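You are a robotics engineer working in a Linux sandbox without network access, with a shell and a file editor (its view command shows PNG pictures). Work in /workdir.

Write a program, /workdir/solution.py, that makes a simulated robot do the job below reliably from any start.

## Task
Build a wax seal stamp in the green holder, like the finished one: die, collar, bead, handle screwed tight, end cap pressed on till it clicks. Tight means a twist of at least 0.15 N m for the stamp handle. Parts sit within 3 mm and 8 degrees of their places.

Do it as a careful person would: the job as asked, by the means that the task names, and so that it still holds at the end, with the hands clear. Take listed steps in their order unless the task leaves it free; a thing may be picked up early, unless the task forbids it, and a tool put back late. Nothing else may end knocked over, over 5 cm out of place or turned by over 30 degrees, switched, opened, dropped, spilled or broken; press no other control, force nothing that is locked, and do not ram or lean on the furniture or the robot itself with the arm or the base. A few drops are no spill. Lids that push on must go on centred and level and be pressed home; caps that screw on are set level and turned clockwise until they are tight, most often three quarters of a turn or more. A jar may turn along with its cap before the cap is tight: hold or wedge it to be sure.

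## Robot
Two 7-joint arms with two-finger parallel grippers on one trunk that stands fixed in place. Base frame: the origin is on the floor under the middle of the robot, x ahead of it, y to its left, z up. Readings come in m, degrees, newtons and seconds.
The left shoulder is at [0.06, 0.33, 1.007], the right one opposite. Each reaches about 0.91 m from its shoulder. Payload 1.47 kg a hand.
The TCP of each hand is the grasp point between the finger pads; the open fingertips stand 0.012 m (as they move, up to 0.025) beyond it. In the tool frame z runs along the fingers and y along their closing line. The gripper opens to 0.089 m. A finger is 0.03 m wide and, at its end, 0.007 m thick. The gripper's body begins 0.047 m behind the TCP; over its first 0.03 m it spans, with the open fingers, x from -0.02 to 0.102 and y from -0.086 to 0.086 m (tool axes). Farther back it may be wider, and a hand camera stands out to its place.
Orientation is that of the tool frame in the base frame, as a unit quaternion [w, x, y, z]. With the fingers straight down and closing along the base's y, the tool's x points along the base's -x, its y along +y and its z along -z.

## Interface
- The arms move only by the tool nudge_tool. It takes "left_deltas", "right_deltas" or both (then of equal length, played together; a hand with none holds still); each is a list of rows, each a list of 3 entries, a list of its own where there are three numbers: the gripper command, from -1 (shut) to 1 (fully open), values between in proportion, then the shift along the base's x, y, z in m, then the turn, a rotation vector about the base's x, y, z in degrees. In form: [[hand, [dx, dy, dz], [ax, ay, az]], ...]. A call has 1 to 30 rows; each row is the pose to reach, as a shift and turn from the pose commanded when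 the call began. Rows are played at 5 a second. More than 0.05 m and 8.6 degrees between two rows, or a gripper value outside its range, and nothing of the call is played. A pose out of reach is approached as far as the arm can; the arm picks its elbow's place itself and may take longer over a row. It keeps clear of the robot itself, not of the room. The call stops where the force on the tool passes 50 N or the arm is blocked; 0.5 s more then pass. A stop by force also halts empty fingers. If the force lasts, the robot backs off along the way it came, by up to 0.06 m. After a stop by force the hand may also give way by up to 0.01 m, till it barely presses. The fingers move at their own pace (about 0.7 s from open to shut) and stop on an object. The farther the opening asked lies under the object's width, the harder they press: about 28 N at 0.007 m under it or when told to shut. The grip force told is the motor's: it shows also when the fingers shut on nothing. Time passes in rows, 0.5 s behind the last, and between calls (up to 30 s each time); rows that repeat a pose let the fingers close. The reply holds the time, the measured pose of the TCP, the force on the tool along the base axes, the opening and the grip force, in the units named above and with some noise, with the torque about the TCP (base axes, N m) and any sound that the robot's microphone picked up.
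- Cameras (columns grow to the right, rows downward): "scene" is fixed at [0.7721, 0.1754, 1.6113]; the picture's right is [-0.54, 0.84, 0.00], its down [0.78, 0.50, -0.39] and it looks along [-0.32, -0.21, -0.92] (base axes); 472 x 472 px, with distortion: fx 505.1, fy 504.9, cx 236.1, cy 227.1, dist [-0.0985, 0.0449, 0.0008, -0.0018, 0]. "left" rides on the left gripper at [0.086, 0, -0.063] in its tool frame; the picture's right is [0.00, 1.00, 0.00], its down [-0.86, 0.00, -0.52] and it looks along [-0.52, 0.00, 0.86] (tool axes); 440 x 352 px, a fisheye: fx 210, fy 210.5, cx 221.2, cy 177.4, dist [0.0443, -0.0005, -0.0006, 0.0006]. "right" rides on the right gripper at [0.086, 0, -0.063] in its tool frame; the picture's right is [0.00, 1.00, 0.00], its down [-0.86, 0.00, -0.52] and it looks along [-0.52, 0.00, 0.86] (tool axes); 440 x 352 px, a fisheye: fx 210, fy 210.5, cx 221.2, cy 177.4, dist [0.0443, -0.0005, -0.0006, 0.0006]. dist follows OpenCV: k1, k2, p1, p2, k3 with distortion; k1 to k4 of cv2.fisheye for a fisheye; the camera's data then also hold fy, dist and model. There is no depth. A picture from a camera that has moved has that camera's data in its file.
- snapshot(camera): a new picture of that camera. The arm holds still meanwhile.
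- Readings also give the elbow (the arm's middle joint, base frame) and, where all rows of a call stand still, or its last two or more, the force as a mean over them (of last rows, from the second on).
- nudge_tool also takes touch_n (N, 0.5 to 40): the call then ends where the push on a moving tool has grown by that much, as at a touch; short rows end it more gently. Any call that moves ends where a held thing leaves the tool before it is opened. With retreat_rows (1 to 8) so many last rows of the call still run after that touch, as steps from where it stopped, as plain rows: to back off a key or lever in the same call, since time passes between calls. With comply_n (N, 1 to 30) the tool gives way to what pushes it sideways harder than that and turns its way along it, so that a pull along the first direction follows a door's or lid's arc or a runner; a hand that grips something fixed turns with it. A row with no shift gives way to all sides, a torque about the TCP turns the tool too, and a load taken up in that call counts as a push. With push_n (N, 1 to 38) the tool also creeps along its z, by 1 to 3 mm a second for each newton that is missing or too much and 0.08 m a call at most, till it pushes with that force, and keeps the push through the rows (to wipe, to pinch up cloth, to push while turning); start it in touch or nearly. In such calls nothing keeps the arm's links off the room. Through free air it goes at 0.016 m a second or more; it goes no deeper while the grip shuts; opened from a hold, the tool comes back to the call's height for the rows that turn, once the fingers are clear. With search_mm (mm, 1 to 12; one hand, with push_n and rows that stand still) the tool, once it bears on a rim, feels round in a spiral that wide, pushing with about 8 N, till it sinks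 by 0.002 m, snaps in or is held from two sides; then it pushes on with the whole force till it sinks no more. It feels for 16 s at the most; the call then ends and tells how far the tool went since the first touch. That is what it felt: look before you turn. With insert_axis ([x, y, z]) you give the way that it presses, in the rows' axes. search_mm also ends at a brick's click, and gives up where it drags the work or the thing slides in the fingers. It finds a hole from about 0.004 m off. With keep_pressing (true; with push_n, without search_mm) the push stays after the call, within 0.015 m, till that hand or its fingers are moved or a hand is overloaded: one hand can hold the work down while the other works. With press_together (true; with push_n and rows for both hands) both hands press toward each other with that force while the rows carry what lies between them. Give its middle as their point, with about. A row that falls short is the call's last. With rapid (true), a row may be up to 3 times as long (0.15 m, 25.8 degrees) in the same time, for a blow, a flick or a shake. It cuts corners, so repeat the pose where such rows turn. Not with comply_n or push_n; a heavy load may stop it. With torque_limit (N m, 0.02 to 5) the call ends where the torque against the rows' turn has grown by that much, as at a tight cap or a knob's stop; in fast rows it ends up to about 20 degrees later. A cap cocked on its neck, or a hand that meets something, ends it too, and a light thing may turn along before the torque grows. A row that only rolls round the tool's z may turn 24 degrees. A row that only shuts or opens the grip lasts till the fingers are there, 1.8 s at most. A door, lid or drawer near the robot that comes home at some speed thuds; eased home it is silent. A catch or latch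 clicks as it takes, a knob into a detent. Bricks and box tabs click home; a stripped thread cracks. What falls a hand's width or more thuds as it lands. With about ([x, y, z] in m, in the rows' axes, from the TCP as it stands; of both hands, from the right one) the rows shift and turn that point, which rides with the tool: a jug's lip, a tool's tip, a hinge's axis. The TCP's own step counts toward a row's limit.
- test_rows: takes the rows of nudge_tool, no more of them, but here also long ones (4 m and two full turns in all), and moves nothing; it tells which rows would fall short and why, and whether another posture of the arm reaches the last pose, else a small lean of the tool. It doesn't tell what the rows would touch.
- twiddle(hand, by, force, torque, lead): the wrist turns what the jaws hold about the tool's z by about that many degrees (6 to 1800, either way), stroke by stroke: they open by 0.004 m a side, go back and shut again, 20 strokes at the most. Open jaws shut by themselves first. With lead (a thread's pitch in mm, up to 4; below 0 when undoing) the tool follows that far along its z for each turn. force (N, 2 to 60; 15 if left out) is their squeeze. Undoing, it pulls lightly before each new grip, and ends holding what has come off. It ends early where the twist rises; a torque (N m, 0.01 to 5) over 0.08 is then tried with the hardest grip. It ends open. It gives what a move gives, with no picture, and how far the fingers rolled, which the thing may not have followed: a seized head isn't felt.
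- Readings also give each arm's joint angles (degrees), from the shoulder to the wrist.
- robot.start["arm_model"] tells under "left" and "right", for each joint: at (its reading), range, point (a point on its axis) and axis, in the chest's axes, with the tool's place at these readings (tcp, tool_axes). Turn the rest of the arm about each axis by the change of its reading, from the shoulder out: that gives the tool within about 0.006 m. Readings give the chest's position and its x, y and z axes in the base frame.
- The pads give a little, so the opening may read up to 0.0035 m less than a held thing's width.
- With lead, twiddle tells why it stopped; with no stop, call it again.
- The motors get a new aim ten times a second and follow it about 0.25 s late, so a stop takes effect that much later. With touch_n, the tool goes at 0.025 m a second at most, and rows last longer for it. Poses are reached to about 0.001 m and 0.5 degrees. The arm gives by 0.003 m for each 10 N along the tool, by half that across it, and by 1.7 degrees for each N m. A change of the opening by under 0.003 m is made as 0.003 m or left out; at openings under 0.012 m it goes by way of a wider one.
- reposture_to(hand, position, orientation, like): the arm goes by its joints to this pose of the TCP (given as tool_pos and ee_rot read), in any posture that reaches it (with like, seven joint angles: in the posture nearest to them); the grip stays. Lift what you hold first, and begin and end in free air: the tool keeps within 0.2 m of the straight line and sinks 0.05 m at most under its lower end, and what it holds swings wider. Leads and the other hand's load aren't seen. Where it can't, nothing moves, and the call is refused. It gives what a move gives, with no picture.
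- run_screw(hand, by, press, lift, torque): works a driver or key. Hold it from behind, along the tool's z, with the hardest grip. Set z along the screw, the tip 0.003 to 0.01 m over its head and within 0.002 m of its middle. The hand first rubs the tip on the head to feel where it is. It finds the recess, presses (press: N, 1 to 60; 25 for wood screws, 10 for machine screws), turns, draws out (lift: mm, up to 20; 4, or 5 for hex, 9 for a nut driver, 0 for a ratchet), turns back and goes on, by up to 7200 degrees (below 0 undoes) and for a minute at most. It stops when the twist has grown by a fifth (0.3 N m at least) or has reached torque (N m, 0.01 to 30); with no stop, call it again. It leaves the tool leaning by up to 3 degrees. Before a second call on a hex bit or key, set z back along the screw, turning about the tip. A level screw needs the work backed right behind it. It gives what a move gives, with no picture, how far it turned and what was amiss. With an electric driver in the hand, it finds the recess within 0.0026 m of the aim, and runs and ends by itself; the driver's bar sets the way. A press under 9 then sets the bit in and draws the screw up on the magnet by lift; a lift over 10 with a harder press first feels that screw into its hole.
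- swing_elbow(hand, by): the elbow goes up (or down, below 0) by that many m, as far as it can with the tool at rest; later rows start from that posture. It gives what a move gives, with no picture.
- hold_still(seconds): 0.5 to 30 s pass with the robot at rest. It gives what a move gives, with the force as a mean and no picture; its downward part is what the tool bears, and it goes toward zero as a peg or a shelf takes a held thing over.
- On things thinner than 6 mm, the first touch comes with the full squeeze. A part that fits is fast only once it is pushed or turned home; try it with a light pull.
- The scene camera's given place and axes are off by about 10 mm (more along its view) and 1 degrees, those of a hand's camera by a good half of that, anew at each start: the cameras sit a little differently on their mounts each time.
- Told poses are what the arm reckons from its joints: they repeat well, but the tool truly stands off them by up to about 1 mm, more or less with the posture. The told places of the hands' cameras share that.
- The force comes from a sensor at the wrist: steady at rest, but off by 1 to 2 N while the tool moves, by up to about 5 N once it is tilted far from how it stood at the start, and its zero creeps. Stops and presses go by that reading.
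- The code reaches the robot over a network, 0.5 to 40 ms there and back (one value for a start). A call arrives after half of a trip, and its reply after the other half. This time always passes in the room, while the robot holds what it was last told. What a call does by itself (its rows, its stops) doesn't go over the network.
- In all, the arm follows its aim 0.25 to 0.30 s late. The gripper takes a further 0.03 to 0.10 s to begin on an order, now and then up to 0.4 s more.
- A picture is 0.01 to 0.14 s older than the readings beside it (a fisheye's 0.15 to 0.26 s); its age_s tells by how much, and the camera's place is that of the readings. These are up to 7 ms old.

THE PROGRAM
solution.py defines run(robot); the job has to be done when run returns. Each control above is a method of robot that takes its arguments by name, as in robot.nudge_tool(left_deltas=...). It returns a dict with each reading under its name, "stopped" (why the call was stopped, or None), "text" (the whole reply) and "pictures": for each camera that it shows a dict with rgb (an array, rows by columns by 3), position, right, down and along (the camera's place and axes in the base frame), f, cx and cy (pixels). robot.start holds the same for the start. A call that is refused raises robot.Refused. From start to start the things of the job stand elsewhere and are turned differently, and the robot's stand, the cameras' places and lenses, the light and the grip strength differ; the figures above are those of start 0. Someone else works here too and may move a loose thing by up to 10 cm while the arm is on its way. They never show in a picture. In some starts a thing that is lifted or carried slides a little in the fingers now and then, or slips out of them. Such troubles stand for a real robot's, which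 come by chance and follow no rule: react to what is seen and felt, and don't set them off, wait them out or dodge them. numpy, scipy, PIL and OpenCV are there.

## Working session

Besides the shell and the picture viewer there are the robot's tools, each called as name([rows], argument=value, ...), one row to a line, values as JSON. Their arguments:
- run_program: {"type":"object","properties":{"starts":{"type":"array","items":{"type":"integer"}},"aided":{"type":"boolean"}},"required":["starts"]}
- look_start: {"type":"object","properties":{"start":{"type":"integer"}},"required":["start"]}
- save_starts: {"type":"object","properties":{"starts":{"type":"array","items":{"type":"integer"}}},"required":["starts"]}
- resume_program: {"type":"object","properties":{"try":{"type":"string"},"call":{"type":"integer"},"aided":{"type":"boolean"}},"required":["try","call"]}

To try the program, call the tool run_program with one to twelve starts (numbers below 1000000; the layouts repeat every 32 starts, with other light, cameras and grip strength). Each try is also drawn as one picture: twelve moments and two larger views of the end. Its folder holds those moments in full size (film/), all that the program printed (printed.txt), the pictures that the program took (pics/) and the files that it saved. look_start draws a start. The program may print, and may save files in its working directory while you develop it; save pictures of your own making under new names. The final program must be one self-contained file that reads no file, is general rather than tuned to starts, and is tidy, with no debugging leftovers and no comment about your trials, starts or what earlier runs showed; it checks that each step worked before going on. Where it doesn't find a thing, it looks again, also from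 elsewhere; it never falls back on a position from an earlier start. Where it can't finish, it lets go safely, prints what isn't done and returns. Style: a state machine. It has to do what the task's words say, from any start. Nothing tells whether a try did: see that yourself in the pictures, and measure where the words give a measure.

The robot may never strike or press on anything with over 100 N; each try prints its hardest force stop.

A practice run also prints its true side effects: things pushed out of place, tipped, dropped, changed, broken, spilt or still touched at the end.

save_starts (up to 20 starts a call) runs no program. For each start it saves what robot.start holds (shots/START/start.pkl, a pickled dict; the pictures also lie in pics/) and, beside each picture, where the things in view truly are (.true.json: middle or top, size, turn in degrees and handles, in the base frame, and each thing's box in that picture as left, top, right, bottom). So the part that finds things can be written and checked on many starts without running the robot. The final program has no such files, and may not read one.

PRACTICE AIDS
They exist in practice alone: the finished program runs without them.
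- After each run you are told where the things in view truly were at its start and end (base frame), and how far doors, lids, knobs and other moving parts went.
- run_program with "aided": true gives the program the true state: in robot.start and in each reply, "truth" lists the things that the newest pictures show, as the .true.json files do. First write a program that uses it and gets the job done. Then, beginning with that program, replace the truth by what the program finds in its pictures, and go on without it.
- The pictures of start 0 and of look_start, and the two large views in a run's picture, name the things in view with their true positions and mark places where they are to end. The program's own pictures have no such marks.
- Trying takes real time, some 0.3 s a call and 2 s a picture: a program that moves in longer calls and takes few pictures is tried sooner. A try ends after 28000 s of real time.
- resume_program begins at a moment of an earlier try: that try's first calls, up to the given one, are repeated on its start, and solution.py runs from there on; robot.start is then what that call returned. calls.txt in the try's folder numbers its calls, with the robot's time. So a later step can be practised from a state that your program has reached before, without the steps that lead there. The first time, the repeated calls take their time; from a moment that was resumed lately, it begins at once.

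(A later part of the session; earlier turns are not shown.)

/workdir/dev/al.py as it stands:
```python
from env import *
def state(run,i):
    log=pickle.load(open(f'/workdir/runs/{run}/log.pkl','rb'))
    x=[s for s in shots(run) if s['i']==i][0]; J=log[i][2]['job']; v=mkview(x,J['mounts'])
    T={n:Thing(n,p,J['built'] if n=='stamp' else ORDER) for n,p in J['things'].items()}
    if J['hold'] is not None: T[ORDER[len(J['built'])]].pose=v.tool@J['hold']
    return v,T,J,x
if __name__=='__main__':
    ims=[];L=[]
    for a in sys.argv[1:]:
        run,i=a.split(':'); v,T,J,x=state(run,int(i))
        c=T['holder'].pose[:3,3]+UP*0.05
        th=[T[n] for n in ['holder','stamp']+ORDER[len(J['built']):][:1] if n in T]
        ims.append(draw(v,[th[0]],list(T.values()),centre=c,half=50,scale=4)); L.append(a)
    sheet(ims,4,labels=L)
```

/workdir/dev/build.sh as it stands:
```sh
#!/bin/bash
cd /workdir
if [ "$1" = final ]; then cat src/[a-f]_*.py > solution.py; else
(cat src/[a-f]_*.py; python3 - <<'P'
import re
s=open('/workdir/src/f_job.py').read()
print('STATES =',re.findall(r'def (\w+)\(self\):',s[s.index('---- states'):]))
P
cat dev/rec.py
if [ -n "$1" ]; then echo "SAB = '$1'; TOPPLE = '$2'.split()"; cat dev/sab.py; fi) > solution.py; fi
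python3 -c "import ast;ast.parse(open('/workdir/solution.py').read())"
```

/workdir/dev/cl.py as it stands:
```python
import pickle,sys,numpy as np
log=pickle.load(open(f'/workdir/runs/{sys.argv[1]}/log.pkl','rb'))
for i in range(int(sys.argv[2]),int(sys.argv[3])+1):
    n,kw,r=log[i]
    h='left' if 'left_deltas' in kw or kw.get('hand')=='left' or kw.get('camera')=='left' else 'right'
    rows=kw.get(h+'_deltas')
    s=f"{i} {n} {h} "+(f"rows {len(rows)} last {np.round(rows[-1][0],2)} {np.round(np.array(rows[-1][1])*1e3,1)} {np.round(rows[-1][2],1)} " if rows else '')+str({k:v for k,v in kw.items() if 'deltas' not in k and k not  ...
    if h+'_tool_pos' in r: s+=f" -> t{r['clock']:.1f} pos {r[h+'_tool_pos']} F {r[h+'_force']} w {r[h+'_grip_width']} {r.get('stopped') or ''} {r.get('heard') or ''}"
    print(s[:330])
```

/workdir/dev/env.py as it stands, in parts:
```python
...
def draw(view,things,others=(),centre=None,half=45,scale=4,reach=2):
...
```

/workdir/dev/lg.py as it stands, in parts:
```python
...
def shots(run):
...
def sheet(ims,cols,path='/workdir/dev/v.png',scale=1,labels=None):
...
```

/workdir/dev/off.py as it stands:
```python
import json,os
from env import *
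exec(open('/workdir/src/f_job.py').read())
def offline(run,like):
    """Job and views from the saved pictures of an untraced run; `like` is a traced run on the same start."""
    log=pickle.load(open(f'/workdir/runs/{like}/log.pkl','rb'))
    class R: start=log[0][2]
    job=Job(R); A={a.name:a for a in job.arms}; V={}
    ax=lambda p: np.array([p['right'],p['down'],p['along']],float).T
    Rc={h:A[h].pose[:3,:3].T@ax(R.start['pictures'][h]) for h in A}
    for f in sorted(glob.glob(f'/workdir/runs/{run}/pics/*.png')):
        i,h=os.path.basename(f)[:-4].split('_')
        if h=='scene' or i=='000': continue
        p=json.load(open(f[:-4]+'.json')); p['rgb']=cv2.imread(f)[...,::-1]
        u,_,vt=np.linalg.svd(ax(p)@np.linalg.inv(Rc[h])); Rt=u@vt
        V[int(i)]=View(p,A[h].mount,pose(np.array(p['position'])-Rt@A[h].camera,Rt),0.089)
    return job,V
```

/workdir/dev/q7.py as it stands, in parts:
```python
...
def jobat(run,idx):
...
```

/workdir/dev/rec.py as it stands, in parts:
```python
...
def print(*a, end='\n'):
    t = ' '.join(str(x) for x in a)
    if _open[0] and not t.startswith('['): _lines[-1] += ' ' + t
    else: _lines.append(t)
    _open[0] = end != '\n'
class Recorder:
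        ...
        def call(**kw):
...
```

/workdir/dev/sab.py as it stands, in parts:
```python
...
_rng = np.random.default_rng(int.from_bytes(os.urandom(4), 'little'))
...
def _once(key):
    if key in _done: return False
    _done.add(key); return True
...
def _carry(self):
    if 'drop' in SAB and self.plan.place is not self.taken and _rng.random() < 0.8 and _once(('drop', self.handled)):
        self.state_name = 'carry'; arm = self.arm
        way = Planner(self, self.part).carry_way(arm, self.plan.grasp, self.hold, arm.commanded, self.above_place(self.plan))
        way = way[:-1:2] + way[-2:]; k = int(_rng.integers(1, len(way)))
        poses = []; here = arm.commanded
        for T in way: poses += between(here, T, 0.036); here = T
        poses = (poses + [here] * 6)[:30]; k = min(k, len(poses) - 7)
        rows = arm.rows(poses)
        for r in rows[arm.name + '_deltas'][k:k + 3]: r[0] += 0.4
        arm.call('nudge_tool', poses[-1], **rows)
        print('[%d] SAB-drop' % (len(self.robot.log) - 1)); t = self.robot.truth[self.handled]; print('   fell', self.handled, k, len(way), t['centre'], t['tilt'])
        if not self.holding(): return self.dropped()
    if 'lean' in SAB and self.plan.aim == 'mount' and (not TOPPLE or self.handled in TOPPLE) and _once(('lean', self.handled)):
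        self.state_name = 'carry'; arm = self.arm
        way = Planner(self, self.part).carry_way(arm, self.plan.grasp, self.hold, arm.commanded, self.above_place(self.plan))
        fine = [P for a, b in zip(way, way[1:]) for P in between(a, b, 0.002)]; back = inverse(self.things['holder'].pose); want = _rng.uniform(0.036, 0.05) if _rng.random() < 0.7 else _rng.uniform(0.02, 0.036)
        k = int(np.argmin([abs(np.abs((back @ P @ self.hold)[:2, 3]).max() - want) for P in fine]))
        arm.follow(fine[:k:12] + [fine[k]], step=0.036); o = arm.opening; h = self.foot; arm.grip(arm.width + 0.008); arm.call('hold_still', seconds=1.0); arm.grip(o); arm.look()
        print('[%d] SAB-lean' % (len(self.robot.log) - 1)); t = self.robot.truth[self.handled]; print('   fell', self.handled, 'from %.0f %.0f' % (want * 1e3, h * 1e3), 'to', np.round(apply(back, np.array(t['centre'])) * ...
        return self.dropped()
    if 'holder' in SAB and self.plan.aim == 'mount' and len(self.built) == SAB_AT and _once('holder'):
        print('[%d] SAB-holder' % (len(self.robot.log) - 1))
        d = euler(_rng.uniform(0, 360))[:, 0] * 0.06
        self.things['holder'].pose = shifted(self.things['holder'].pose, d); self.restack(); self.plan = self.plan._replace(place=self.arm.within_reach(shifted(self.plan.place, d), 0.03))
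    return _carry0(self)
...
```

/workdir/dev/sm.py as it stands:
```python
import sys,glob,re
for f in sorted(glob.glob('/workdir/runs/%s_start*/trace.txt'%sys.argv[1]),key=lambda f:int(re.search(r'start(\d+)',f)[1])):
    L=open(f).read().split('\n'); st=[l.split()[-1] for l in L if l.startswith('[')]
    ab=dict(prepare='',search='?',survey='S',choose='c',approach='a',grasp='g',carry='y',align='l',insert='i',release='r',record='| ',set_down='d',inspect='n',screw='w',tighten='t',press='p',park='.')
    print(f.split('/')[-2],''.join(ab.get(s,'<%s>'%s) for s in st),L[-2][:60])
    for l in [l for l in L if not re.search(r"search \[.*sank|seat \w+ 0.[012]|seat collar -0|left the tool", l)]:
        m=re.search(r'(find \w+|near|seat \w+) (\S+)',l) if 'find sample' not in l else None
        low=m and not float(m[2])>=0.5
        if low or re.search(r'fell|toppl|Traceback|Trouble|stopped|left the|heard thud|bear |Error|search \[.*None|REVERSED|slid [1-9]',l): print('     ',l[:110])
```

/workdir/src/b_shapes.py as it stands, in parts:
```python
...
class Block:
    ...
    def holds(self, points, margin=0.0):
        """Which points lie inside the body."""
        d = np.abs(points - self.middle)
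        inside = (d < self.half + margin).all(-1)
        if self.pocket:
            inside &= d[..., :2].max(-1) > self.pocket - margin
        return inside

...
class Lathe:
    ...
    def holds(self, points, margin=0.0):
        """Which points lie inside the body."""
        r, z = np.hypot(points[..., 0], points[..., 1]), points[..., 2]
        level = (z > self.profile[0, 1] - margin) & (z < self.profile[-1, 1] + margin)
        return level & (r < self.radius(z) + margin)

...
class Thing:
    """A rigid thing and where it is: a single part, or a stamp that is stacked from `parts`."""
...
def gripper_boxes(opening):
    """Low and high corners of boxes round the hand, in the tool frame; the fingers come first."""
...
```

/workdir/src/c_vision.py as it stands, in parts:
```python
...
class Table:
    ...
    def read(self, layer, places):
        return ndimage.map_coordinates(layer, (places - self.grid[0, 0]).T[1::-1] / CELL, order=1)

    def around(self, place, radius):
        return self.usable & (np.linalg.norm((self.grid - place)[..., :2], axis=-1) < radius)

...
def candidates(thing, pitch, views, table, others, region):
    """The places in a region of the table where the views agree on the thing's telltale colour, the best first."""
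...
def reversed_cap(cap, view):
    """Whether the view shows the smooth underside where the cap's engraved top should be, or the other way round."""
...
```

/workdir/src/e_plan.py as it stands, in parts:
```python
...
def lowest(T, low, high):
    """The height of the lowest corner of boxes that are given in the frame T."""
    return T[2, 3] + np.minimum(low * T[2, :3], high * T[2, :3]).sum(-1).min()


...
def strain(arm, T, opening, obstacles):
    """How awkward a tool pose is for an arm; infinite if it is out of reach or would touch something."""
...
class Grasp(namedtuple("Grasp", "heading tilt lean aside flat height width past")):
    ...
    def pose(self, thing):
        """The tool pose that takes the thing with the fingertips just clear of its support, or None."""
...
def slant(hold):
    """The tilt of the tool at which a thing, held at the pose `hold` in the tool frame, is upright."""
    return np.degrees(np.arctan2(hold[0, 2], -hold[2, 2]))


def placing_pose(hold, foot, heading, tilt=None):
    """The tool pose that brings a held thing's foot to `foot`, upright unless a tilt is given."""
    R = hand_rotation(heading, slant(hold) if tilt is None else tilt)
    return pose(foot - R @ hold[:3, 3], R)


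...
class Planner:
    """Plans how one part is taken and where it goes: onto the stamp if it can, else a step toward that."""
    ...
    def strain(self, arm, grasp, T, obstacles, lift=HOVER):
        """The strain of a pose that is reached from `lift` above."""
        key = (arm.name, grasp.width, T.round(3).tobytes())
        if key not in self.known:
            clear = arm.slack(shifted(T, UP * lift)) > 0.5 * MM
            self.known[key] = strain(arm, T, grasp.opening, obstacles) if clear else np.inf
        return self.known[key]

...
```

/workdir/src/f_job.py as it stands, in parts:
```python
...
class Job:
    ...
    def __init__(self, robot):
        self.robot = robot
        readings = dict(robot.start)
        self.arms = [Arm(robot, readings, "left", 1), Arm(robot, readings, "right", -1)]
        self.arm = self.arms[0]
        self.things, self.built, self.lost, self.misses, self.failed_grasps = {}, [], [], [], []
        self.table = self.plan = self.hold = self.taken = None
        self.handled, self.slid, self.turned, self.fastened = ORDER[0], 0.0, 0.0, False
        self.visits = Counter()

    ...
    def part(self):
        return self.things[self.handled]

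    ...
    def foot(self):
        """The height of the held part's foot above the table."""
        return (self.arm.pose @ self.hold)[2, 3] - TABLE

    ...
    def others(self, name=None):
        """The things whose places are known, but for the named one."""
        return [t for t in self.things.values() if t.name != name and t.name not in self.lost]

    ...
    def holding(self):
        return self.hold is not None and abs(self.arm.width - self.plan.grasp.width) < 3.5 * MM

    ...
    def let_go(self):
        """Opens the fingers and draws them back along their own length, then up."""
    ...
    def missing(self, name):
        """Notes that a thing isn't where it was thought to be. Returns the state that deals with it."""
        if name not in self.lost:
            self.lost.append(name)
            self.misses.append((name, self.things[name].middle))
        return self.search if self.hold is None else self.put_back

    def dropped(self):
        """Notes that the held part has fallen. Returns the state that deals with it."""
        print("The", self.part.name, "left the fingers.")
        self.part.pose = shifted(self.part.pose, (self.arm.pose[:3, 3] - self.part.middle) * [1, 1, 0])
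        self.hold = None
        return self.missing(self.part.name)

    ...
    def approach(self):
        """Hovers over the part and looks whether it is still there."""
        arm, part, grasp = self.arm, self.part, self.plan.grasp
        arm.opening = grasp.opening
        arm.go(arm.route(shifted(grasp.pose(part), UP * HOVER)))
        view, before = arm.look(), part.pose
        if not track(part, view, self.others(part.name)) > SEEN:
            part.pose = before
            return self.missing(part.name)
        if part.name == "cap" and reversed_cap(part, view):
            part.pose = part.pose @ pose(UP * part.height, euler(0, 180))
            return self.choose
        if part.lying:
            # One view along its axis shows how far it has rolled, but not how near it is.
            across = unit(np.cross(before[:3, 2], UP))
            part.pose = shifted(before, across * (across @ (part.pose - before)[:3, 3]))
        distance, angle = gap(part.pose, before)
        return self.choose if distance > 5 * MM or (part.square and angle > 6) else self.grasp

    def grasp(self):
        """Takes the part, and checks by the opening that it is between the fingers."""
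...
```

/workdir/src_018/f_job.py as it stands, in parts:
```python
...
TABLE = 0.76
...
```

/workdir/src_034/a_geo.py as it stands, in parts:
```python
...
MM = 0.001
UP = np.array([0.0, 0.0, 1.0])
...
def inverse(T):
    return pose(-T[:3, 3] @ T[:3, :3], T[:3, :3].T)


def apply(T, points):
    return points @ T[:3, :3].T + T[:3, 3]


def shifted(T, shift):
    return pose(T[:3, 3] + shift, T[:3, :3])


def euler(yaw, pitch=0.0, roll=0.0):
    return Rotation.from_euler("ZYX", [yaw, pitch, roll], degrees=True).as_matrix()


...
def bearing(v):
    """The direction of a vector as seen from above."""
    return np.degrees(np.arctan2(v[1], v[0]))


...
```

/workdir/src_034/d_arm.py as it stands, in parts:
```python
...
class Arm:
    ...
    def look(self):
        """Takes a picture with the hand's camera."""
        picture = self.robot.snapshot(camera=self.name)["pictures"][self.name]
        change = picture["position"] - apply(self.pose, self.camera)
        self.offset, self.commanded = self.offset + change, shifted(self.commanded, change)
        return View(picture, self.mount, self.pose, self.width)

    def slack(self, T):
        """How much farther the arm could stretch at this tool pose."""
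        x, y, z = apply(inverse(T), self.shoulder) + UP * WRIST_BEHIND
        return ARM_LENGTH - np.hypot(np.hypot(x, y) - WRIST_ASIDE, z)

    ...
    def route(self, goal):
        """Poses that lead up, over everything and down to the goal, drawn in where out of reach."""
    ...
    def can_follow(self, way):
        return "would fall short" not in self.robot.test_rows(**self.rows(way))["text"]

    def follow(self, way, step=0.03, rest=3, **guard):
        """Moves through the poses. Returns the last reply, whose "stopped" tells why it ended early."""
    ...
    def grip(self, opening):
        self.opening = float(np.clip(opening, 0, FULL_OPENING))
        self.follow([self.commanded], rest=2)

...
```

run_program(starts=[0,1,2,3,4,5], aided=true)

```text
start 0: the program ran to its end; ended at 873 s after 305 calls; force stops 0; side effects: none; picture: runs/040_start0/film.png
truly, at the start (base frame, m): die holder middle [0.574, 0.085, 0.773], turned 12.0 degrees; square bee die middle [0.618, 0.201, 0.784], turned 67.0 degrees; stamp collar middle [0.669, 0.158, 0.766], turned 174.0 degrees; porcelain bead middle [0.755, -0.029, 0.766], turned 69.0 degrees; stamp handle middle [0.584, -0.114, 0.775], turned -77.0 degrees; brass end cap middle [0.74, 0.114, 0.766], turned -140.0 degrees; finished seal stamp middle [0.69, -0.165, 0.811], turned -100.0 degrees
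truly, at the end (base frame, m): die holder middle [0.575, 0.085, 0.773], turned 9.0 degrees; square bee die middle [0.575, 0.085, 0.806], turned 10.0 degrees; stamp collar middle [0.574, 0.084, 0.801], turned -146.0 degrees; porcelain bead middle [0.574, 0.085, 0.813], turned -10.0 degrees; stamp handle middle [0.575, 0.085, 0.849], turned 47.0 degrees; brass end cap middle [0.575, 0.085, 0.878], turned -148.0 degrees; finished seal stamp middle [0.69, -0.165, 0.811], turned -100.0 degrees
truly, parts that move: top check of the blue pad turns from 0 (shut) to 170 (open) degrees: -0 at the start, -0 to -0 on the way, -0 at the end; top check of the purple pad turns from 0 (shut) to 170 (open) degrees: -0 at the start, -0 to -0 on the way, -0 at the end; black album cover turns from 0 (shut) to 178 (open) degrees: -0 at the start, -0 to -0 on the way, -0 at the end
The stamp is built.

start 1: the program ran to its end; ended at 949 s after 339 calls; force stops 0; side effects: none; picture: runs/040_start1/film.png
truly, at the start (base frame, m): die holder middle [0.691, -0.096, 0.773], turned 67.0 degrees; square bee die middle [0.69, -0.186, 0.784], turned -4.0 degrees; stamp collar middle [0.735, 0.062, 0.766], turned 43.0 degrees; porcelain bead middle [0.61, 0.177, 0.766], turned 165.0 degrees; stamp handle middle [0.621, -0.249, 0.775], turned 140.0 degrees; brass end cap middle [0.678, 0.033, 0.766], turned -95.0 degrees; finished seal stamp middle [0.69, -0.265, 0.811], turned -100.0 degrees
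truly, at the end (base frame, m): die holder middle [0.691, -0.096, 0.773], turned 66.0 degrees; square bee die middle [0.691, -0.096, 0.806], turned -23.0 degrees; stamp collar middle [0.692, -0.096, 0.801], turned -92.0 degrees; porcelain bead middle [0.692, -0.096, 0.813], turned -71.0 degrees; stamp handle middle [0.691, -0.096, 0.849], turned -115.0 degrees; brass end cap middle [0.691, -0.096, 0.878], turned 148.0 degrees; finished seal stamp middle [0.69, -0.265, 0.811], turned -100.0 degrees
truly, parts that move: red diamond book cover turns from 0 (shut) to 178 (open) degrees: -0 at the start, -0 to -0 on the way, -0 at the end; top check of the blue pad turns from 0 (shut) to 170 (open) degrees: -0 at the start, -0 to -0 on the way, -0 at the end; top check of the purple pad turns from 0 (shut) to 170 (open) degrees: -0 at the start, -0 to -0 on the way, -0 at the end
The stamp is built.

start 2: the program ran to its end; ended at 899 s after 317 calls; force stops 0; side effects: none; picture: runs/040_start2/film.png
truly, at the start (base frame, m): die holder middle [0.64, 0.057, 0.773], turned 113.0 degrees; square bee die middle [0.631, 0.191, 0.784], turned 125.0 degrees; stamp collar middle [0.746, 0.203, 0.766], turned -93.0 degrees; porcelain bead middle [0.706, 0.254, 0.766], turned -84.0 degrees; stamp handle middle [0.639, -0.18, 0.775], turned 116.0 degrees; brass end cap middle [0.753, -0.008, 0.766], turned 20.0 degrees; finished seal stamp middle [0.69, -0.115, 0.811], turned -100.0 degrees
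truly, at the end (base frame, m): die holder middle [0.64, 0.057, 0.773], turned 113.0 degrees; square bee die middle [0.64, 0.057, 0.806], turned -157.0 degrees; stamp collar middle [0.641, 0.058, 0.801], turned -169.0 degrees; porcelain bead middle [0.641, 0.058, 0.813], turned 139.0 degrees; stamp handle middle [0.64, 0.057, 0.849], turned -111.0 degrees; brass end cap middle [0.64, 0.057, 0.878], turned -58.0 degrees
truly, parts that move: black album cover turns from 0 (shut) to 178 (open) degrees: -0 at the start, -0 to -0 on the way, -0 at the end; top check of the blue pad turns from 0 (shut) to 170 (open) degrees: -0 at the start, -0 to -0 on the way, -0 at the end; top check of the purple pad turns from 0 (shut) to 170 (open) degrees: -0 at the start, -0 to -0 on the way, -0 at the end
The stamp is built.

start 3: the program ran to its end; ended at 941 s after 332 calls; force stops 0; side effects: none; picture: runs/040_start3/film.png
truly, at the start (base frame, m): die holder middle [0.665, 0.036, 0.773], turned 173.0 degrees; square bee die middle [0.657, 0.26, 0.784], turned -177.0 degrees; stamp collar middle [0.712, 0.241, 0.766], turned -174.0 degrees; porcelain bead middle [0.78, 0.027, 0.766], turned 76.0 degrees; stamp handle middle [0.563, 0.186, 0.775], turned -140.0 degrees; brass end cap middle [0.635, 0.157, 0.766], turned 34.0 degrees; finished seal stamp middle [0.69, -0.115, 0.811], turned -100.0 degrees
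truly, at the end (base frame, m): die holder middle [0.665, 0.036, 0.773], turned 173.0 degrees; square bee die middle [0.665, 0.036, 0.806], turned -6.0 degrees; stamp collar middle [0.666, 0.036, 0.801], turned 61.0 degrees; porcelain bead middle [0.666, 0.036, 0.813], turned 69.0 degrees; stamp handle middle [0.665, 0.036, 0.849], turned 15.0 degrees; brass end cap middle [0.665, 0.036, 0.878], turned 69.0 degrees
truly, parts that move: black album cover turns from 0 (shut) to 178 (open) degrees: -0 at the start, -0 to -0 on the way, -0 at the end; top check of the blue pad turns from 0 (shut) to 170 (open) degrees: -0 at the start, -0 to -0 on the way, -0 at the end; top check of the purple pad turns from 0 (shut) to 170 (open) degrees: -0 at the start, -0 to -0 on the way, -0 at the end
The stamp is built.

start 4: the program ran to its end; ended at 741 s after 244 calls; force stops 0; side effects: ss die on the floor; picture: runs/040_start4/film.png
truly, at the start (base frame, m): die holder middle [0.66, 0.046, 0.773], turned -136.0 degrees; square bee die middle [0.715, -0.108, 0.784], turned -168.0 degrees; stamp collar middle [0.575, -0.287, 0.766], turned -165.0 degrees; porcelain bead middle [0.641, -0.087, 0.766], turned -102.0 degrees; stamp handle middle [0.545, -0.067, 0.775], turned 136.0 degrees; brass end cap middle [0.634, -0.159, 0.766], turned 105.0 degrees; finished seal stamp middle [0.64, -0.315, 0.811], turned -100.0 degrees
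truly, at the end (base frame, m): die holder middle [0.66, 0.046, 0.773], turned -136.0 degrees; stamp collar middle [0.575, -0.287, 0.766], turned -165.0 degrees; porcelain bead middle [0.641, -0.087, 0.766], turned -102.0 degrees; stamp handle middle [0.545, -0.067, 0.775], turned 136.0 degrees; brass end cap middle [0.634, -0.159, 0.766], turned 105.0 degrees; finished seal stamp middle [0.64, -0.315, 0.811], turned -100.0 degrees
truly, parts that move: red diamond book cover turns from 0 (shut) to 178 (open) degrees: -0 at the start, -0 to -0 on the way, -0 at the end
Not done: die, collar, bead, handle, cap

start 5: the program ran to its end; ended at 823 s after 282 calls; force stops 0; side effects: none; picture: runs/040_start5/film.png
truly, at the start (base frame, m): die holder middle [0.668, -0.024, 0.773], turned 69.0 degrees; square bee die middle [0.647, 0.084, 0.784], turned -77.0 degrees; stamp collar middle [0.611, -0.14, 0.766], turned 47.0 degrees; porcelain bead middle [0.616, 0.153, 0.766], turned -175.0 degrees; stamp handle middle [0.68, -0.13, 0.775], turned -54.0 degrees; brass end cap middle [0.686, 0.134, 0.766], turned -66.0 degrees; finished seal stamp middle [0.69, -0.215, 0.811], turned -100.0 degrees
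truly, at the end (base frame, m): die holder middle [0.667, -0.025, 0.773], turned 68.0 degrees; square bee die middle [0.668, -0.025, 0.806], turned -110.0 degrees; stamp collar middle [0.668, -0.026, 0.801], turned 94.0 degrees; porcelain bead middle [0.668, -0.026, 0.813], turned 119.0 degrees; stamp handle middle [0.668, -0.025, 0.849], turned 12.0 degrees; brass end cap middle [0.668, -0.025, 0.878], turned 53.0 degrees; finished seal stamp middle [0.69, -0.215, 0.811], turned -100.0 degrees
truly, parts that move: top check of the blue pad turns from 0 (shut) to 170 (open) degrees: -0 at the start, -0 to -0 on the way, -0 at the end; top check of the purple pad turns from 0 (shut) to 170 (open) degrees: -0 at the start, -0 to -0 on the way, -0 at the end
The stamp is built.
```

```bash
cd /workdir; dev/build.sh final; python3 dev/sm.py 040 | grep -v "search rest\|left the fingers"
```

```text
040_start0 Scag<SAB-lean>?ncagydncagylir| cag<SAB-lean>?ncagylir| cag<SAB-lean>?ncagylir| cagy?ncagydncag<SAB-lean>?ncagydncagyliwtr| cag<SAB-lean>?ncagylipr| . The stamp is built.
         fell die from 49 41 to [55. 18. 46.] 9
         fell collar from 36 78 to [37. -5. 28.] 0
         fell bead from 42 75 to [ 32. -81.   6.] 180
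         fell handle from 50 55 to [ 45. -74.  15.] 81
         fell cap from 32 14 to [168.  -1.   6.] 0
040_start1 Scag<SAB-lean>?ncagylir| cag<SAB-lean>?ncagylir| cag<SAB-lean>?nca?ncagylir| cagydncagydncag<SAB-lean>?ncagydncagyliwtr| cag<SAB-lean>?ncacagydncacagydncagylipr| . The stamp is built.
         fell die from 40 42 to [-38. -11.  46.] 0
         fell collar from 47 73 to [77. 16.  6.] 180
         fell bead from 48 42 to [55. 82.  6.] 180
         near 0.0 [0. 0.] 
         fell handle from 50 59 to [-70.  26.  16.] 90
         fell cap from 42 126 to [77. 31.  6.] 180
         seat cap -0.0
         near 0.96 [ 0.6 -1.7] REVERSED
         near 0.85 [-9.4  4.7] REVERSED
040_start2 Scag<SAB-lean>?ncagydncagylir| cag<SAB-lean>?ncagylir| cag<SAB-lean>?ncagylir| cagydncag<SAB-lean>?ncagydncagydncagyliwtr| cag<SAB-lean>?ncagydncagylipr| . The stamp is built.
         fell die from 47 41 to [ 8. 52. 47.] 2
         fell collar from 36 76 to [36. 28. 28.] 0
         fell bead from 46 72 to [ 31. 101.   6.] 180
         fell handle from 46 68 to [ -9. -72.  15.] 81
         heard thud
         fell cap from 38 123 to [72. -7. 13.] 90
         seat cap -0.0
040_start3 Scag<SAB-lean>?ncagydncagylir| cag<SAB-lean>?ncagydncagylir| cag<SAB-lean>?ncagylir| cagydncag<SAB-lean>?ncagydncagyliwtr| cag<SAB-lean>?ncacacacagydncagydncagylipr| . The stamp is built.
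         fell die from 49 41 to [51. 16. 47.] 2
         find cap 0
         fell collar from 25 82 to [31.  7. 31.] 19
         find cap 0
         fell bead from 37 76 to [  4. -36.  28.] 0
         fell handle from 44 78 to [74. 25. 15.] 84
         seat handle -0.0
         find cap 0
         fell cap from 48 83 to [39. 61. 13.] 90
         near 0.79 [-10.7   1.8] REVERSED
         near 0.64 [11.3 -2. ] REVERSED
         near 0.75 [-11.2   2. ] REVERSED
040_start4 Scag<SAB-lean>?S?n?nca?S?n?n?nca?S?n?n?n?S<give_up>. Not done: die, collar, bead, handle, cap
         fell die from 37 41 to [-24. -37.  47.] 1
         find die 0
         heard thud, thud
         find die 0.25 *[ 0.633 -0.162  0.784]U 0.23 [ 0.565 -0.431  0.769]L
         find cap 0.47 *[ 0.64  -0.31   0.773]L
         find die 0.45 *[ 0.635 -0.159  0.784]U
         find die 0
         find die 0.46 *[ 0.636 -0.161  0.784]U
         find die 0.24 *[ 0.641 -0.154  0.784]U
         near 0.18 [0. 0.] 
         find die 0.30 *[ 0.634 -0.16   0.784]U
         find cap 0.47 *[ 0.64  -0.31   0.773]L
         find die 0.45 *[ 0.635 -0.161  0.784]U
         find die 0
         find die 0.47 [ 0.636 -0.16   0.784]U 0.22 *[ 0.652 -0.156  0.772]L
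         find die 0
         find die 0.41 *[ 0.637 -0.16   0.784]U
         find die 0.22 *[ 0.641 -0.153  0.784]U
         near 0.15 [0. 0.] 
         find die 0.28 *[ 0.633 -0.162  0.784]U
         find cap 0.47 *[ 0.64  -0.31   0.773]L
         find die 0.46 *[ 0.635 -0.16   0.784]U 0.22 [ 0.651 -0.156  0.772]L
         find die 0
         find die 0.42 *[ 0.635 -0.16   0.784]U
         find die 0
         find die 0.41 *[ 0.635 -0.159  0.784]U
         find die 0
         find die 0.25 *[ 0.634 -0.161  0.784]U
         find cap 0.47 *[ 0.64  -0.31   0.773]L
040_start5 Scag<SAB-lean>?ncagylir| cag<SAB-lean>?ncagylir| cag<SAB-lean>?ncagylir| cagydncag<SAB-lean>?ncagydncagyliwtr| cag<SAB-lean>?ncagydncagylipr| . The stamp is built.
         fell die from 33 41 to [34. 27. 47.] 3
         fell collar from 20 86 to [-110.   27.    6.] 180
         fell bead from 46 45 to [131.  55.   6.] 0
         fell handle from 42 79 to [-72.   2.  15.] 81
         heard thud
         fell cap from 40 116 to [78. 55. 13.] 90
         seat cap -0.0
```

```bash
cd /workdir; md5sum solution.py; tail -3 solution.py; grep -n -B12 -A3 "heard thud" runs/040_start4/trace.txt | cut -c1-140 | head -40; cd dev; python3 cl.py 040_start4 30 44 | cut -c1-250; python3 - <<'E'
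import pickle
log=pickle.load(open('/workdir/runs/040_start4/log.pkl','rb'))
last=None
for i,(n,k,r) in enumerate(log[:70]):
    for t in r.get('truth',[]) or []:
        if t['name']=='square bee die':
            s=str((t['centre'],t['tilt']))
            if s!=last: print(i,n,s)
            last=s
E
```

```text
1182eb66bddc73ef29fdf404dc59ef3e  solution.py

def run(robot):
    Job(robot).run()
13-   pic 27 true-believed [-0.6  1.  -0.5] tilt 0 yaw -168.0
14-   near 0.9 [-2.2 -0.3] 
15-[27 90s] grasp
16-   pic 35 true-believed [  1.7   0.8 -18.7] tilt 1 yaw -135.0
17-[35] SAB-lean
18-   fell die from 37 41 to [-24. -37.  47.] 1
19-The die left the fingers.
20-[35 103s] search
21-   holder [0.08 0.49] 1.00
22-   seat die 0.0
23-   find die 0
24-[44 123s] survey
25:   heard thud, thud
26-   find holder 0.99 *[0.662 0.046 0.773]U
27-   find sample 0.54 *[ 0.637 -0.318  0.81 ]U
28-   find bead 0.86 *[ 0.641 -0.089  0.767]U 0.48 [ 0.644 -0.09   0.773]L
30 nudge_tool right rows 3 last -1.0 [0. 0. 0.] [0. 0. 0.] {} -> t95.5 pos [0.7144, -0.1088, 0.8077] F [-0.2, 0.3, 0.4] w 0.0075  
31 nudge_tool right rows 11 last -1.0 [-44.8 111.1  41.6] [-0.  -0.  23.9] {} -> t98.5 pos [0.6692, 0.0032, 0.8489] F [0.0, 0.5, -0.6] w 0.0075  
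32 nudge_tool right rows 3 last -0.65 [0. 0. 0.] [0. 0. 0.] {} -> t99.8 pos [0.6693, 0.0031, 0.849] F [0.0, 0.4, 0.3] w 0.0156  
33 hold_still right {'seconds': 1.0} -> t101.3 pos [0.6693, 0.0031, 0.849] F [0.2, 0.6, 0.4] w 0.0156  
34 nudge_tool right rows 3 last -1.0 [0. 0. 0.] [0. 0. 0.] {} -> t102.8 pos [0.6693, 0.0031, 0.8489] F [0.2, 0.6, 0.4] w 0.0072  
35 snapshot right {}
36 test_rows right rows 3 last -1.0 [-268.8 -422.4  180.5] [ -0.   -0.3 -27.4] {}
37 nudge_tool right rows 26 last -1.0 [-268.8 -422.4  180.5] [ -0.   -0.3 -27.4] {} -> t108.6 pos [0.4003, -0.4198, 1.0296] F [-0.2, 0.0, -0.5] w 0.0072  
38 reposture_to right {'position': [0.4, -0.42, 1.03], 'orientation': [np.float64(6.123233995736766e-17), np.float64(1.0), np.float64(0.0), np.float64(0.0)], 'like': [0, -20, 0, 125, 0, 75, 0]} -> t110.2 pos [0.4002, -0.4198, 1.03] F [0.0, 0.5, -0.4]
39 nudge_tool left rows 25 last 1.0 [ 266.  -404.1  -97. ] [ -6.8  -8.4 -78.1] {} -> t115.7 pos [0.6654, 0.0151, 0.9324] F [0.2, -0.4, 0.0] w 0.0888  
40 snapshot left {}
41 nudge_tool left rows 15 last 1.0 [-9.2 -7.1  0.4] [ 0. -0. 50.] {} -> t119.2 pos [0.6556, 0.0078, 0.9331] F [0.3, 0.1, 0.0] w 0.0888  
42 snapshot left {}
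43 nudge_tool left rows 15 last 1.0 [ -0.9 -11.6   0.2] [ 0.  0. 50.] {} -> t122.8 pos [0.6552, -0.0036, 0.9331] F [0.1, 0.1, 0.2] w 0.0888  
44 snapshot left {}
0 start ([0.715, -0.108, 0.784], 0)
31 nudge_tool ([0.67, 0.004, 0.826], 0)
32 nudge_tool ([0.671, 0.003, 0.806], 0)
34 nudge_tool ([0.67, 0.003, 0.807], 1)
37 nudge_tool ([0.402, -0.42, 0.987], 1)
38 reposture_to ([0.401, -0.42, 0.988], 1)
57 nudge_tool ([0.419, -0.454, 0.009], 104)
```

```bash
cd /workdir && python3 - <<'E'
def sub(f,a,b):
    s=open(f).read(); assert s.count(a)==1,(f,a,s.count(a)); open(f,'w').write(s.replace(a,b))
sub('src/f_job.py','''* [1, 1, 0])
        self.hold = None
        return self.missing(self.part.name)''','''* [1, 1, 0])
        self.let_go()
        return self.missing(self.part.name)''')
sub('src/f_job.py','''        if part.name == "cap" and reversed_cap(part, view):
            part.pose = part.pose @ pose(UP * part.height, euler(0, 180))
''','''        if part.name == "cap" and part is not self.reversed and reversed_cap(part, view):
            part.pose, self.reversed = part.pose @ pose(UP * part.height, euler(0, 180)), part
''')
sub('src/f_job.py','self.table = self.plan = self.hold = self.taken = None','self.table = self.plan = self.hold = self.taken = self.reversed = None')
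sub('dev/sab.py',"arm.call('hold_still', seconds=1.0); arm.grip(o); arm.look()","arm.call('hold_still', seconds=1.0); arm.look()")
sub('dev/sab.py','''    if 'holder' in SAB and''','''    if 'prop' in SAB and self.plan.aim == 'mount' and self.handled in TOPPLE and (_once(('prop', self.handled)) or _once(('prop2', self.handled))):
        self.state_name = 'carry'; arm = self.arm; P = Planner(self, self.part); H = self.things['holder'].pose; n = self.handled
        for _ in range(600):
            u = euler(_rng.uniform(0, 360))[:, 0]; foot = apply(H, u / np.abs(u).max() * _rng.uniform(*{'die': (0.05, 0.066), 'handle': (0.055, 0.08)}.get(n, (0.046, 0.056))))
            flip = _rng.random() < 0.5; tilt = (1 if flip else -1) * {'die': 55, 'handle': 30}.get(n, 55)
            T = placing_pose(self.hold, foot, bearing(H[:3, 3] - foot) + _rng.uniform(-30, 30) + 180 * flip, tilt + slant(self.hold))
            T = shifted(T, UP * (TABLE + 0.003 - min(apply(T @ self.hold, self.part.points)[:, 2].min(), lowest(T, *gripper_boxes(self.plan.grasp.width)[:, :4]))))
            if self.table.read(self.table.room, foot[None])[0] > 0.07 and strain(arm, T, self.plan.grasp.opening, P.all) < np.inf and not any(t.holds(apply(T @ self.hold, self.part.points), MM).any() for t in self.others(n)) and arm.slack(shifted(T, UP * 0.1)) > 0.01 and arm.can_follow(arm.route(T)):
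                arm.follow(arm.route(T))
                if not self.holding(): return self.dropped()
                self.let_go(); arm.look()
                print('[%d] SAB-prop' % (len(self.robot.log) - 1)); t = self.robot.truth[n]; print('   fell', n, 'to', np.round(apply(inverse(H), np.array(t['centre'])) * 1e3), t['tilt'])
                self.part.pose = T @ pose(-UP * 0); self.visits.clear()
                return self.missing(n)
    if 'holder' in SAB and''')
E
dev/build.sh prop "die handle"
```

```text
(no output)
```

run_program(starts=[6,7,8,9], aided=true)

```text
start 6: the program ran to its end; ended at 1315 s after 438 calls; force stops 0; side effects: none; picture: runs/041_start6/film.png
truly, at the start (base frame, m): die holder middle [0.626, 0.067, 0.773], turned -92.0 degrees; square bee die middle [0.645, -0.047, 0.784], turned 155.0 degrees; stamp collar middle [0.706, 0.121, 0.766], turned 93.0 degrees; porcelain bead middle [0.745, -0.223, 0.766], turned -170.0 degrees; stamp handle middle [0.611, -0.199, 0.775], turned 169.0 degrees; brass end cap middle [0.723, -0.082, 0.766], turned -34.0 degrees
truly, at the end (base frame, m): die holder middle [0.626, 0.067, 0.773], turned -92.0 degrees; square bee die middle [0.626, 0.067, 0.806], turned 178.0 degrees; porcelain bead middle [0.626, 0.068, 0.813], turned -144.0 degrees; stamp handle middle [0.629, 0.118, 0.789], turned 148.0 degrees; brass end cap middle [0.723, -0.082, 0.766], turned -34.0 degrees; finished seal stamp middle [0.69, -0.315, 0.811], turned -100.0 degrees
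truly, parts that move: red diamond book cover turns from 0 (shut) to 178 (open) degrees: -0 at the start, -0 to -0 on the way, -0 at the end; cream floral journal cover turns from 0 (shut) to 178 (open) degrees: -0 at the start, -0 to -0 on the way, -0 at the end
Not done: handle, cap

start 7: the program ran to its end; ended at 1036 s after 347 calls; force stops 0; side effects: none; picture: runs/041_start7/film.png
truly, at the start (base frame, m): die holder middle [0.715, 0.124, 0.773], turned -71.0 degrees; square bee die middle [0.619, 0.118, 0.784], turned 156.0 degrees; stamp collar middle [0.544, 0.068, 0.766], turned -30.0 degrees; porcelain bead middle [0.543, 0.015, 0.766], turned -117.0 degrees; stamp handle middle [0.771, 0.003, 0.775], turned 107.0 degrees; brass end cap middle [0.63, 0.234, 0.766], turned -129.0 degrees; finished seal stamp middle [0.69, -0.015, 0.811], turned -100.0 degrees
truly, at the end (base frame, m): die holder middle [0.715, 0.124, 0.773], turned -72.0 degrees; square bee die middle [0.716, 0.124, 0.806], turned -161.0 degrees; stamp collar middle [0.716, 0.124, 0.801], turned -63.0 degrees; porcelain bead middle [0.715, 0.124, 0.813], turned -95.0 degrees; stamp handle middle [0.716, 0.124, 0.849], turned 61.0 degrees; brass end cap middle [0.716, 0.124, 0.878], turned -137.0 degrees
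truly, parts that move: black album cover turns from 0 (shut) to 178 (open) degrees: -0 at the start, -0 to -0 on the way, -0 at the end; top check of the blue pad turns from 0 (shut) to 170 (open) degrees: -0 at the start, -0 to -0 on the way, -0 at the end; top check of the purple pad turns from 0 (shut) to 170 (open) degrees: -0 at the start, -0 to -0 on the way, -0 at the end
The stamp is built.

start 8: the program ran to its end; ended at 782 s after 254 calls; force stops 0; side effects: none; picture: runs/041_start8/film.png
truly, at the start (base frame, m): die holder middle [0.648, -0.08, 0.773], turned 76.0 degrees; square bee die middle [0.601, 0.033, 0.784], turned -2.0 degrees; stamp collar middle [0.573, -0.232, 0.766], turned 131.0 degrees; porcelain bead middle [0.692, 0.069, 0.766], turned -43.0 degrees; stamp handle middle [0.533, 0.031, 0.775], turned 4.0 degrees; brass end cap middle [0.622, 0.11, 0.766], turned -50.0 degrees; finished seal stamp middle [0.69, -0.165, 0.811], turned -100.0 degrees
truly, at the end (base frame, m): die holder middle [0.647, -0.079, 0.773], turned 78.0 degrees; square bee die middle [0.647, -0.079, 0.806], turned -12.0 degrees; stamp collar middle [0.648, -0.079, 0.801], turned 129.0 degrees; porcelain bead middle [0.648, -0.078, 0.813], turned -53.0 degrees; stamp handle middle [0.647, -0.079, 0.849], turned -108.0 degrees; brass end cap middle [0.647, -0.079, 0.878], turned -63.0 degrees; finished seal stamp middle [0.69, -0.165, 0.811], turned -100.0 degrees
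truly, parts that move: top check of the blue pad turns from 0 (shut) to 170 (open) degrees: -0 at the start, -0 to -0 on the way, -0 at the end; top check of the purple pad turns from 0 (shut) to 170 (open) degrees: -0 at the start, -0 to -0 on the way, -0 at the end; black album cover turns from 0 (shut) to 178 (open) degrees: -0 at the start, -0 to -0 on the way, -0 at the end
The stamp is built.

start 9: the program ran to its end; ended at 768 s after 247 calls; force stops 0; side effects: none; picture: runs/041_start9/film.png
truly, at the start (base frame, m): die holder middle [0.648, -0.117, 0.773], turned 92.0 degrees; square bee die middle [0.572, -0.009, 0.784], turned -53.0 degrees; stamp collar middle [0.574, 0.13, 0.766], turned 20.0 degrees; porcelain bead middle [0.767, -0.135, 0.766], turned 79.0 degrees; stamp handle middle [0.706, 0.075, 0.775], turned -78.0 degrees; brass end cap middle [0.583, -0.245, 0.766], turned -67.0 degrees; finished seal stamp middle [0.69, -0.215, 0.811], turned -100.0 degrees
truly, at the end (base frame, m): die holder middle [0.647, -0.119, 0.773], turned 91.0 degrees; square bee die middle [0.647, -0.119, 0.806], turned -88.0 degrees; stamp collar middle [0.647, -0.118, 0.801], turned -3.0 degrees; porcelain bead middle [0.647, -0.119, 0.813], turned 82.0 degrees; stamp handle middle [0.647, -0.119, 0.849], turned -171.0 degrees; brass end cap middle [0.647, -0.119, 0.878], turned -27.0 degrees; finished seal stamp middle [0.69, -0.215, 0.811], turned -100.0 degrees
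truly, parts that move: top check of the blue pad turns from 0 (shut) to 170 (open) degrees: -0 at the start, -0 to -0 on the way, -0 at the end; top check of the purple pad turns from 0 (shut) to 170 (open) degrees: -0 at the start, -0 to -0 on the way, -0 at the end; black album cover turns from 0 (shut) to 178 (open) degrees: -0 at the start, -0 to -0 on the way, -0 at the end
The stamp is built.
```

```bash
cd /workdir; dev/build.sh final; python3 dev/sm.py 041 | grep -v "search rest\|left the fingers" | cut -c1-260 | head -70
```

```text
041_start6 Scagylir| cagylir| cagylir| cagydncag<SAB-prop>?S?S?S?S?S?S?S?S?S?S?S?S<give_up>. Not done: handle, cap
         fell handle to [ 1. 52. 29.] 41
         find handle 0
         find handle 0
         find handle 0
         find handle 0
         find handle 0
         find handle 0.26 *[0.9   0.43  0.774]L
         find handle 0.25 *[0.9   0.433 0.774]L
         find handle 0
         find handle 0
         find handle 0
         find handle 0
         find handle 0
         find handle 0
         find handle 0
         find handle 0
         find handle 0
         find handle 0
         find handle 0
         find handle 0
         find handle 0
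         find handle 0.40 *[0.906 0.424 0.774]L
041_start7 Scagylir| ca?ncagylir| cagylir| cagydncagydncag<SAB-prop>?S?ncagy?ncagydncagydncag<SAB-prop>?nc<recover>.?ncag?ncagydncagyliwtr| cagylipr| . The stamp is built.
         near 0.03 [0. 0.] 
         fell handle to [53. -7. 29.] 43
         find handle 0
         find handle 0
         fell handle to [-53. -20.  28.] 46
         find handle 0.31 *[0.666 0.088 0.774]L 0.29 [0.674 0.083 0.787]L
      Trouble: no way to take the handle
         find handle 0.30 *[0.674 0.083 0.787]L
         find handle 0.29 *[0.67  0.082 0.787]L
         near 0.41 [1.  0.1] 
041_start8 Sca?ncagylir| cagylir| cagylir| cagydncag<SAB-prop>?ncagydncag<SAB-prop>?ncagydncagydncagyliwtr| cagylipr| . The stamp is built.
         near 0.0 [0. 0.] 
         fell handle to [ 56. -32.  28.] 44
         fell handle to [-52.   3.  29.] 40
041_start9 Scagylir| cagylir| cagylir| cagydncag<SAB-prop>?ncagydncagydncag<SAB-prop>?ncagydncagydncagyliwtr| cagylipr| . The stamp is built.
         fell handle to [45.  8. 31.] 57
         seat handle -0.01
         fell handle to [111.  -6.  15.] 81
         seat handle -0.0
```

```bash
cd /workdir/dev; cat > cases.py <<'E'
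import glob,re,sys
def cases(pat):
    """(run, state, snapshot indices) of the first search and inspect after each staged or real fall."""
    from lg import shots
    out=[]
    for f in sorted(glob.glob(f'/workdir/runs/{pat}*/trace.txt')):
        run=f.split('/')[-2]; L=open(f).read().split('\n'); st=[(int(re.match(r'\[(\d+)',l)[1]),l.split()[-1],k) for k,l in enumerate(L) if l.startswith('[')]
        S=None
        for a,(i,n,k) in enumerate(st):
            if n.startswith('SAB-') or any('left the fingers' in l for l in L[k:st[a+1][2] if a+1<len(st) else None]):
                S=S or [x['i'] for x in shots(run)]
                for b in (a+1,a+2):
                    if b+1<len(st) and st[b][1] in ('search','inspect'):
                        idx=[s for s in S if st[b][0]<s<=st[b+1][0]]
                        if len(idx)==3: out.append((run,st[b][1],tuple(idx)))
    return list(dict.fromkeys(out))
E
python3 - <<'E'
from q7 import *
from cases import cases
import q7,off,env
ims=[]
for run,st,idx in cases('041'):
    job,V,T=jobat(run,idx); t=T['handle']
    if job.handled!='handle' or not 10<t['tilt']<75: continue
    c=np.array(t['centre']); o=job.others('handle')
    R=[euler(t['yaw']+f,t['tilt']) for f in (0,180)]; 
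    heads=[c+r@UP*0.012 for r in R]
    pl=candidates(Thing('handle'),82,V,job.table,o,job.table.around(c,0.1))
    print(run,st,idx,t['tilt'],'head z %.0f'%((heads[0][2]-TABLE)*1e3),'cands',[np.round((p+UP*0.0188-c)*1e3).tolist() for p in pl])
    if len(ims)<6 and st=='search': ims+=[draw(v,[],centre=c,half=40,scale=3) for v in V]
sheet(ims,6)
E
```

```text
041_start6 search (101, 103, 105) 41 head z 38 cands []
041_start7 search (130, 132, 134) 43 head z 38 cands [[-10.0, -5.0, 11.0]]
041_start7 search (241, 243, 245) 46 head z 36 cands [[-1.0, 0.0, -9.0]]
041_start7 inspect (247, 249, 251) 46 head z 36 cands [[-4.0, -12.0, -9.0], [11.0, -114.0, -9.0]]
041_start8 search (120, 122, 124) 44 head z 37 cands [[-3.0, -9.0, -9.0]]
041_start8 inspect (126, 128, 130) 44 head z 37 cands [[-3.0, -6.0, -9.0]]
041_start8 search (164, 166, 168) 40 head z 38 cands [[-2.0, 3.0, -10.0]]
041_start8 inspect (170, 172, 174) 40 head z 38 cands [[-5.0, 3.0, -10.0], [-107.0, -45.0, -10.0]]
041_start9 search (101, 103, 105) 57 head z 38 cands [[-7.0, -2.0, 9.0], [-10.0, -122.0, -12.0]]
041_start9 inspect (107, 109, 111) 57 head z 38 cands [[-7.0, -2.0, 9.0], [14.0, 1.0, -12.0]]
```

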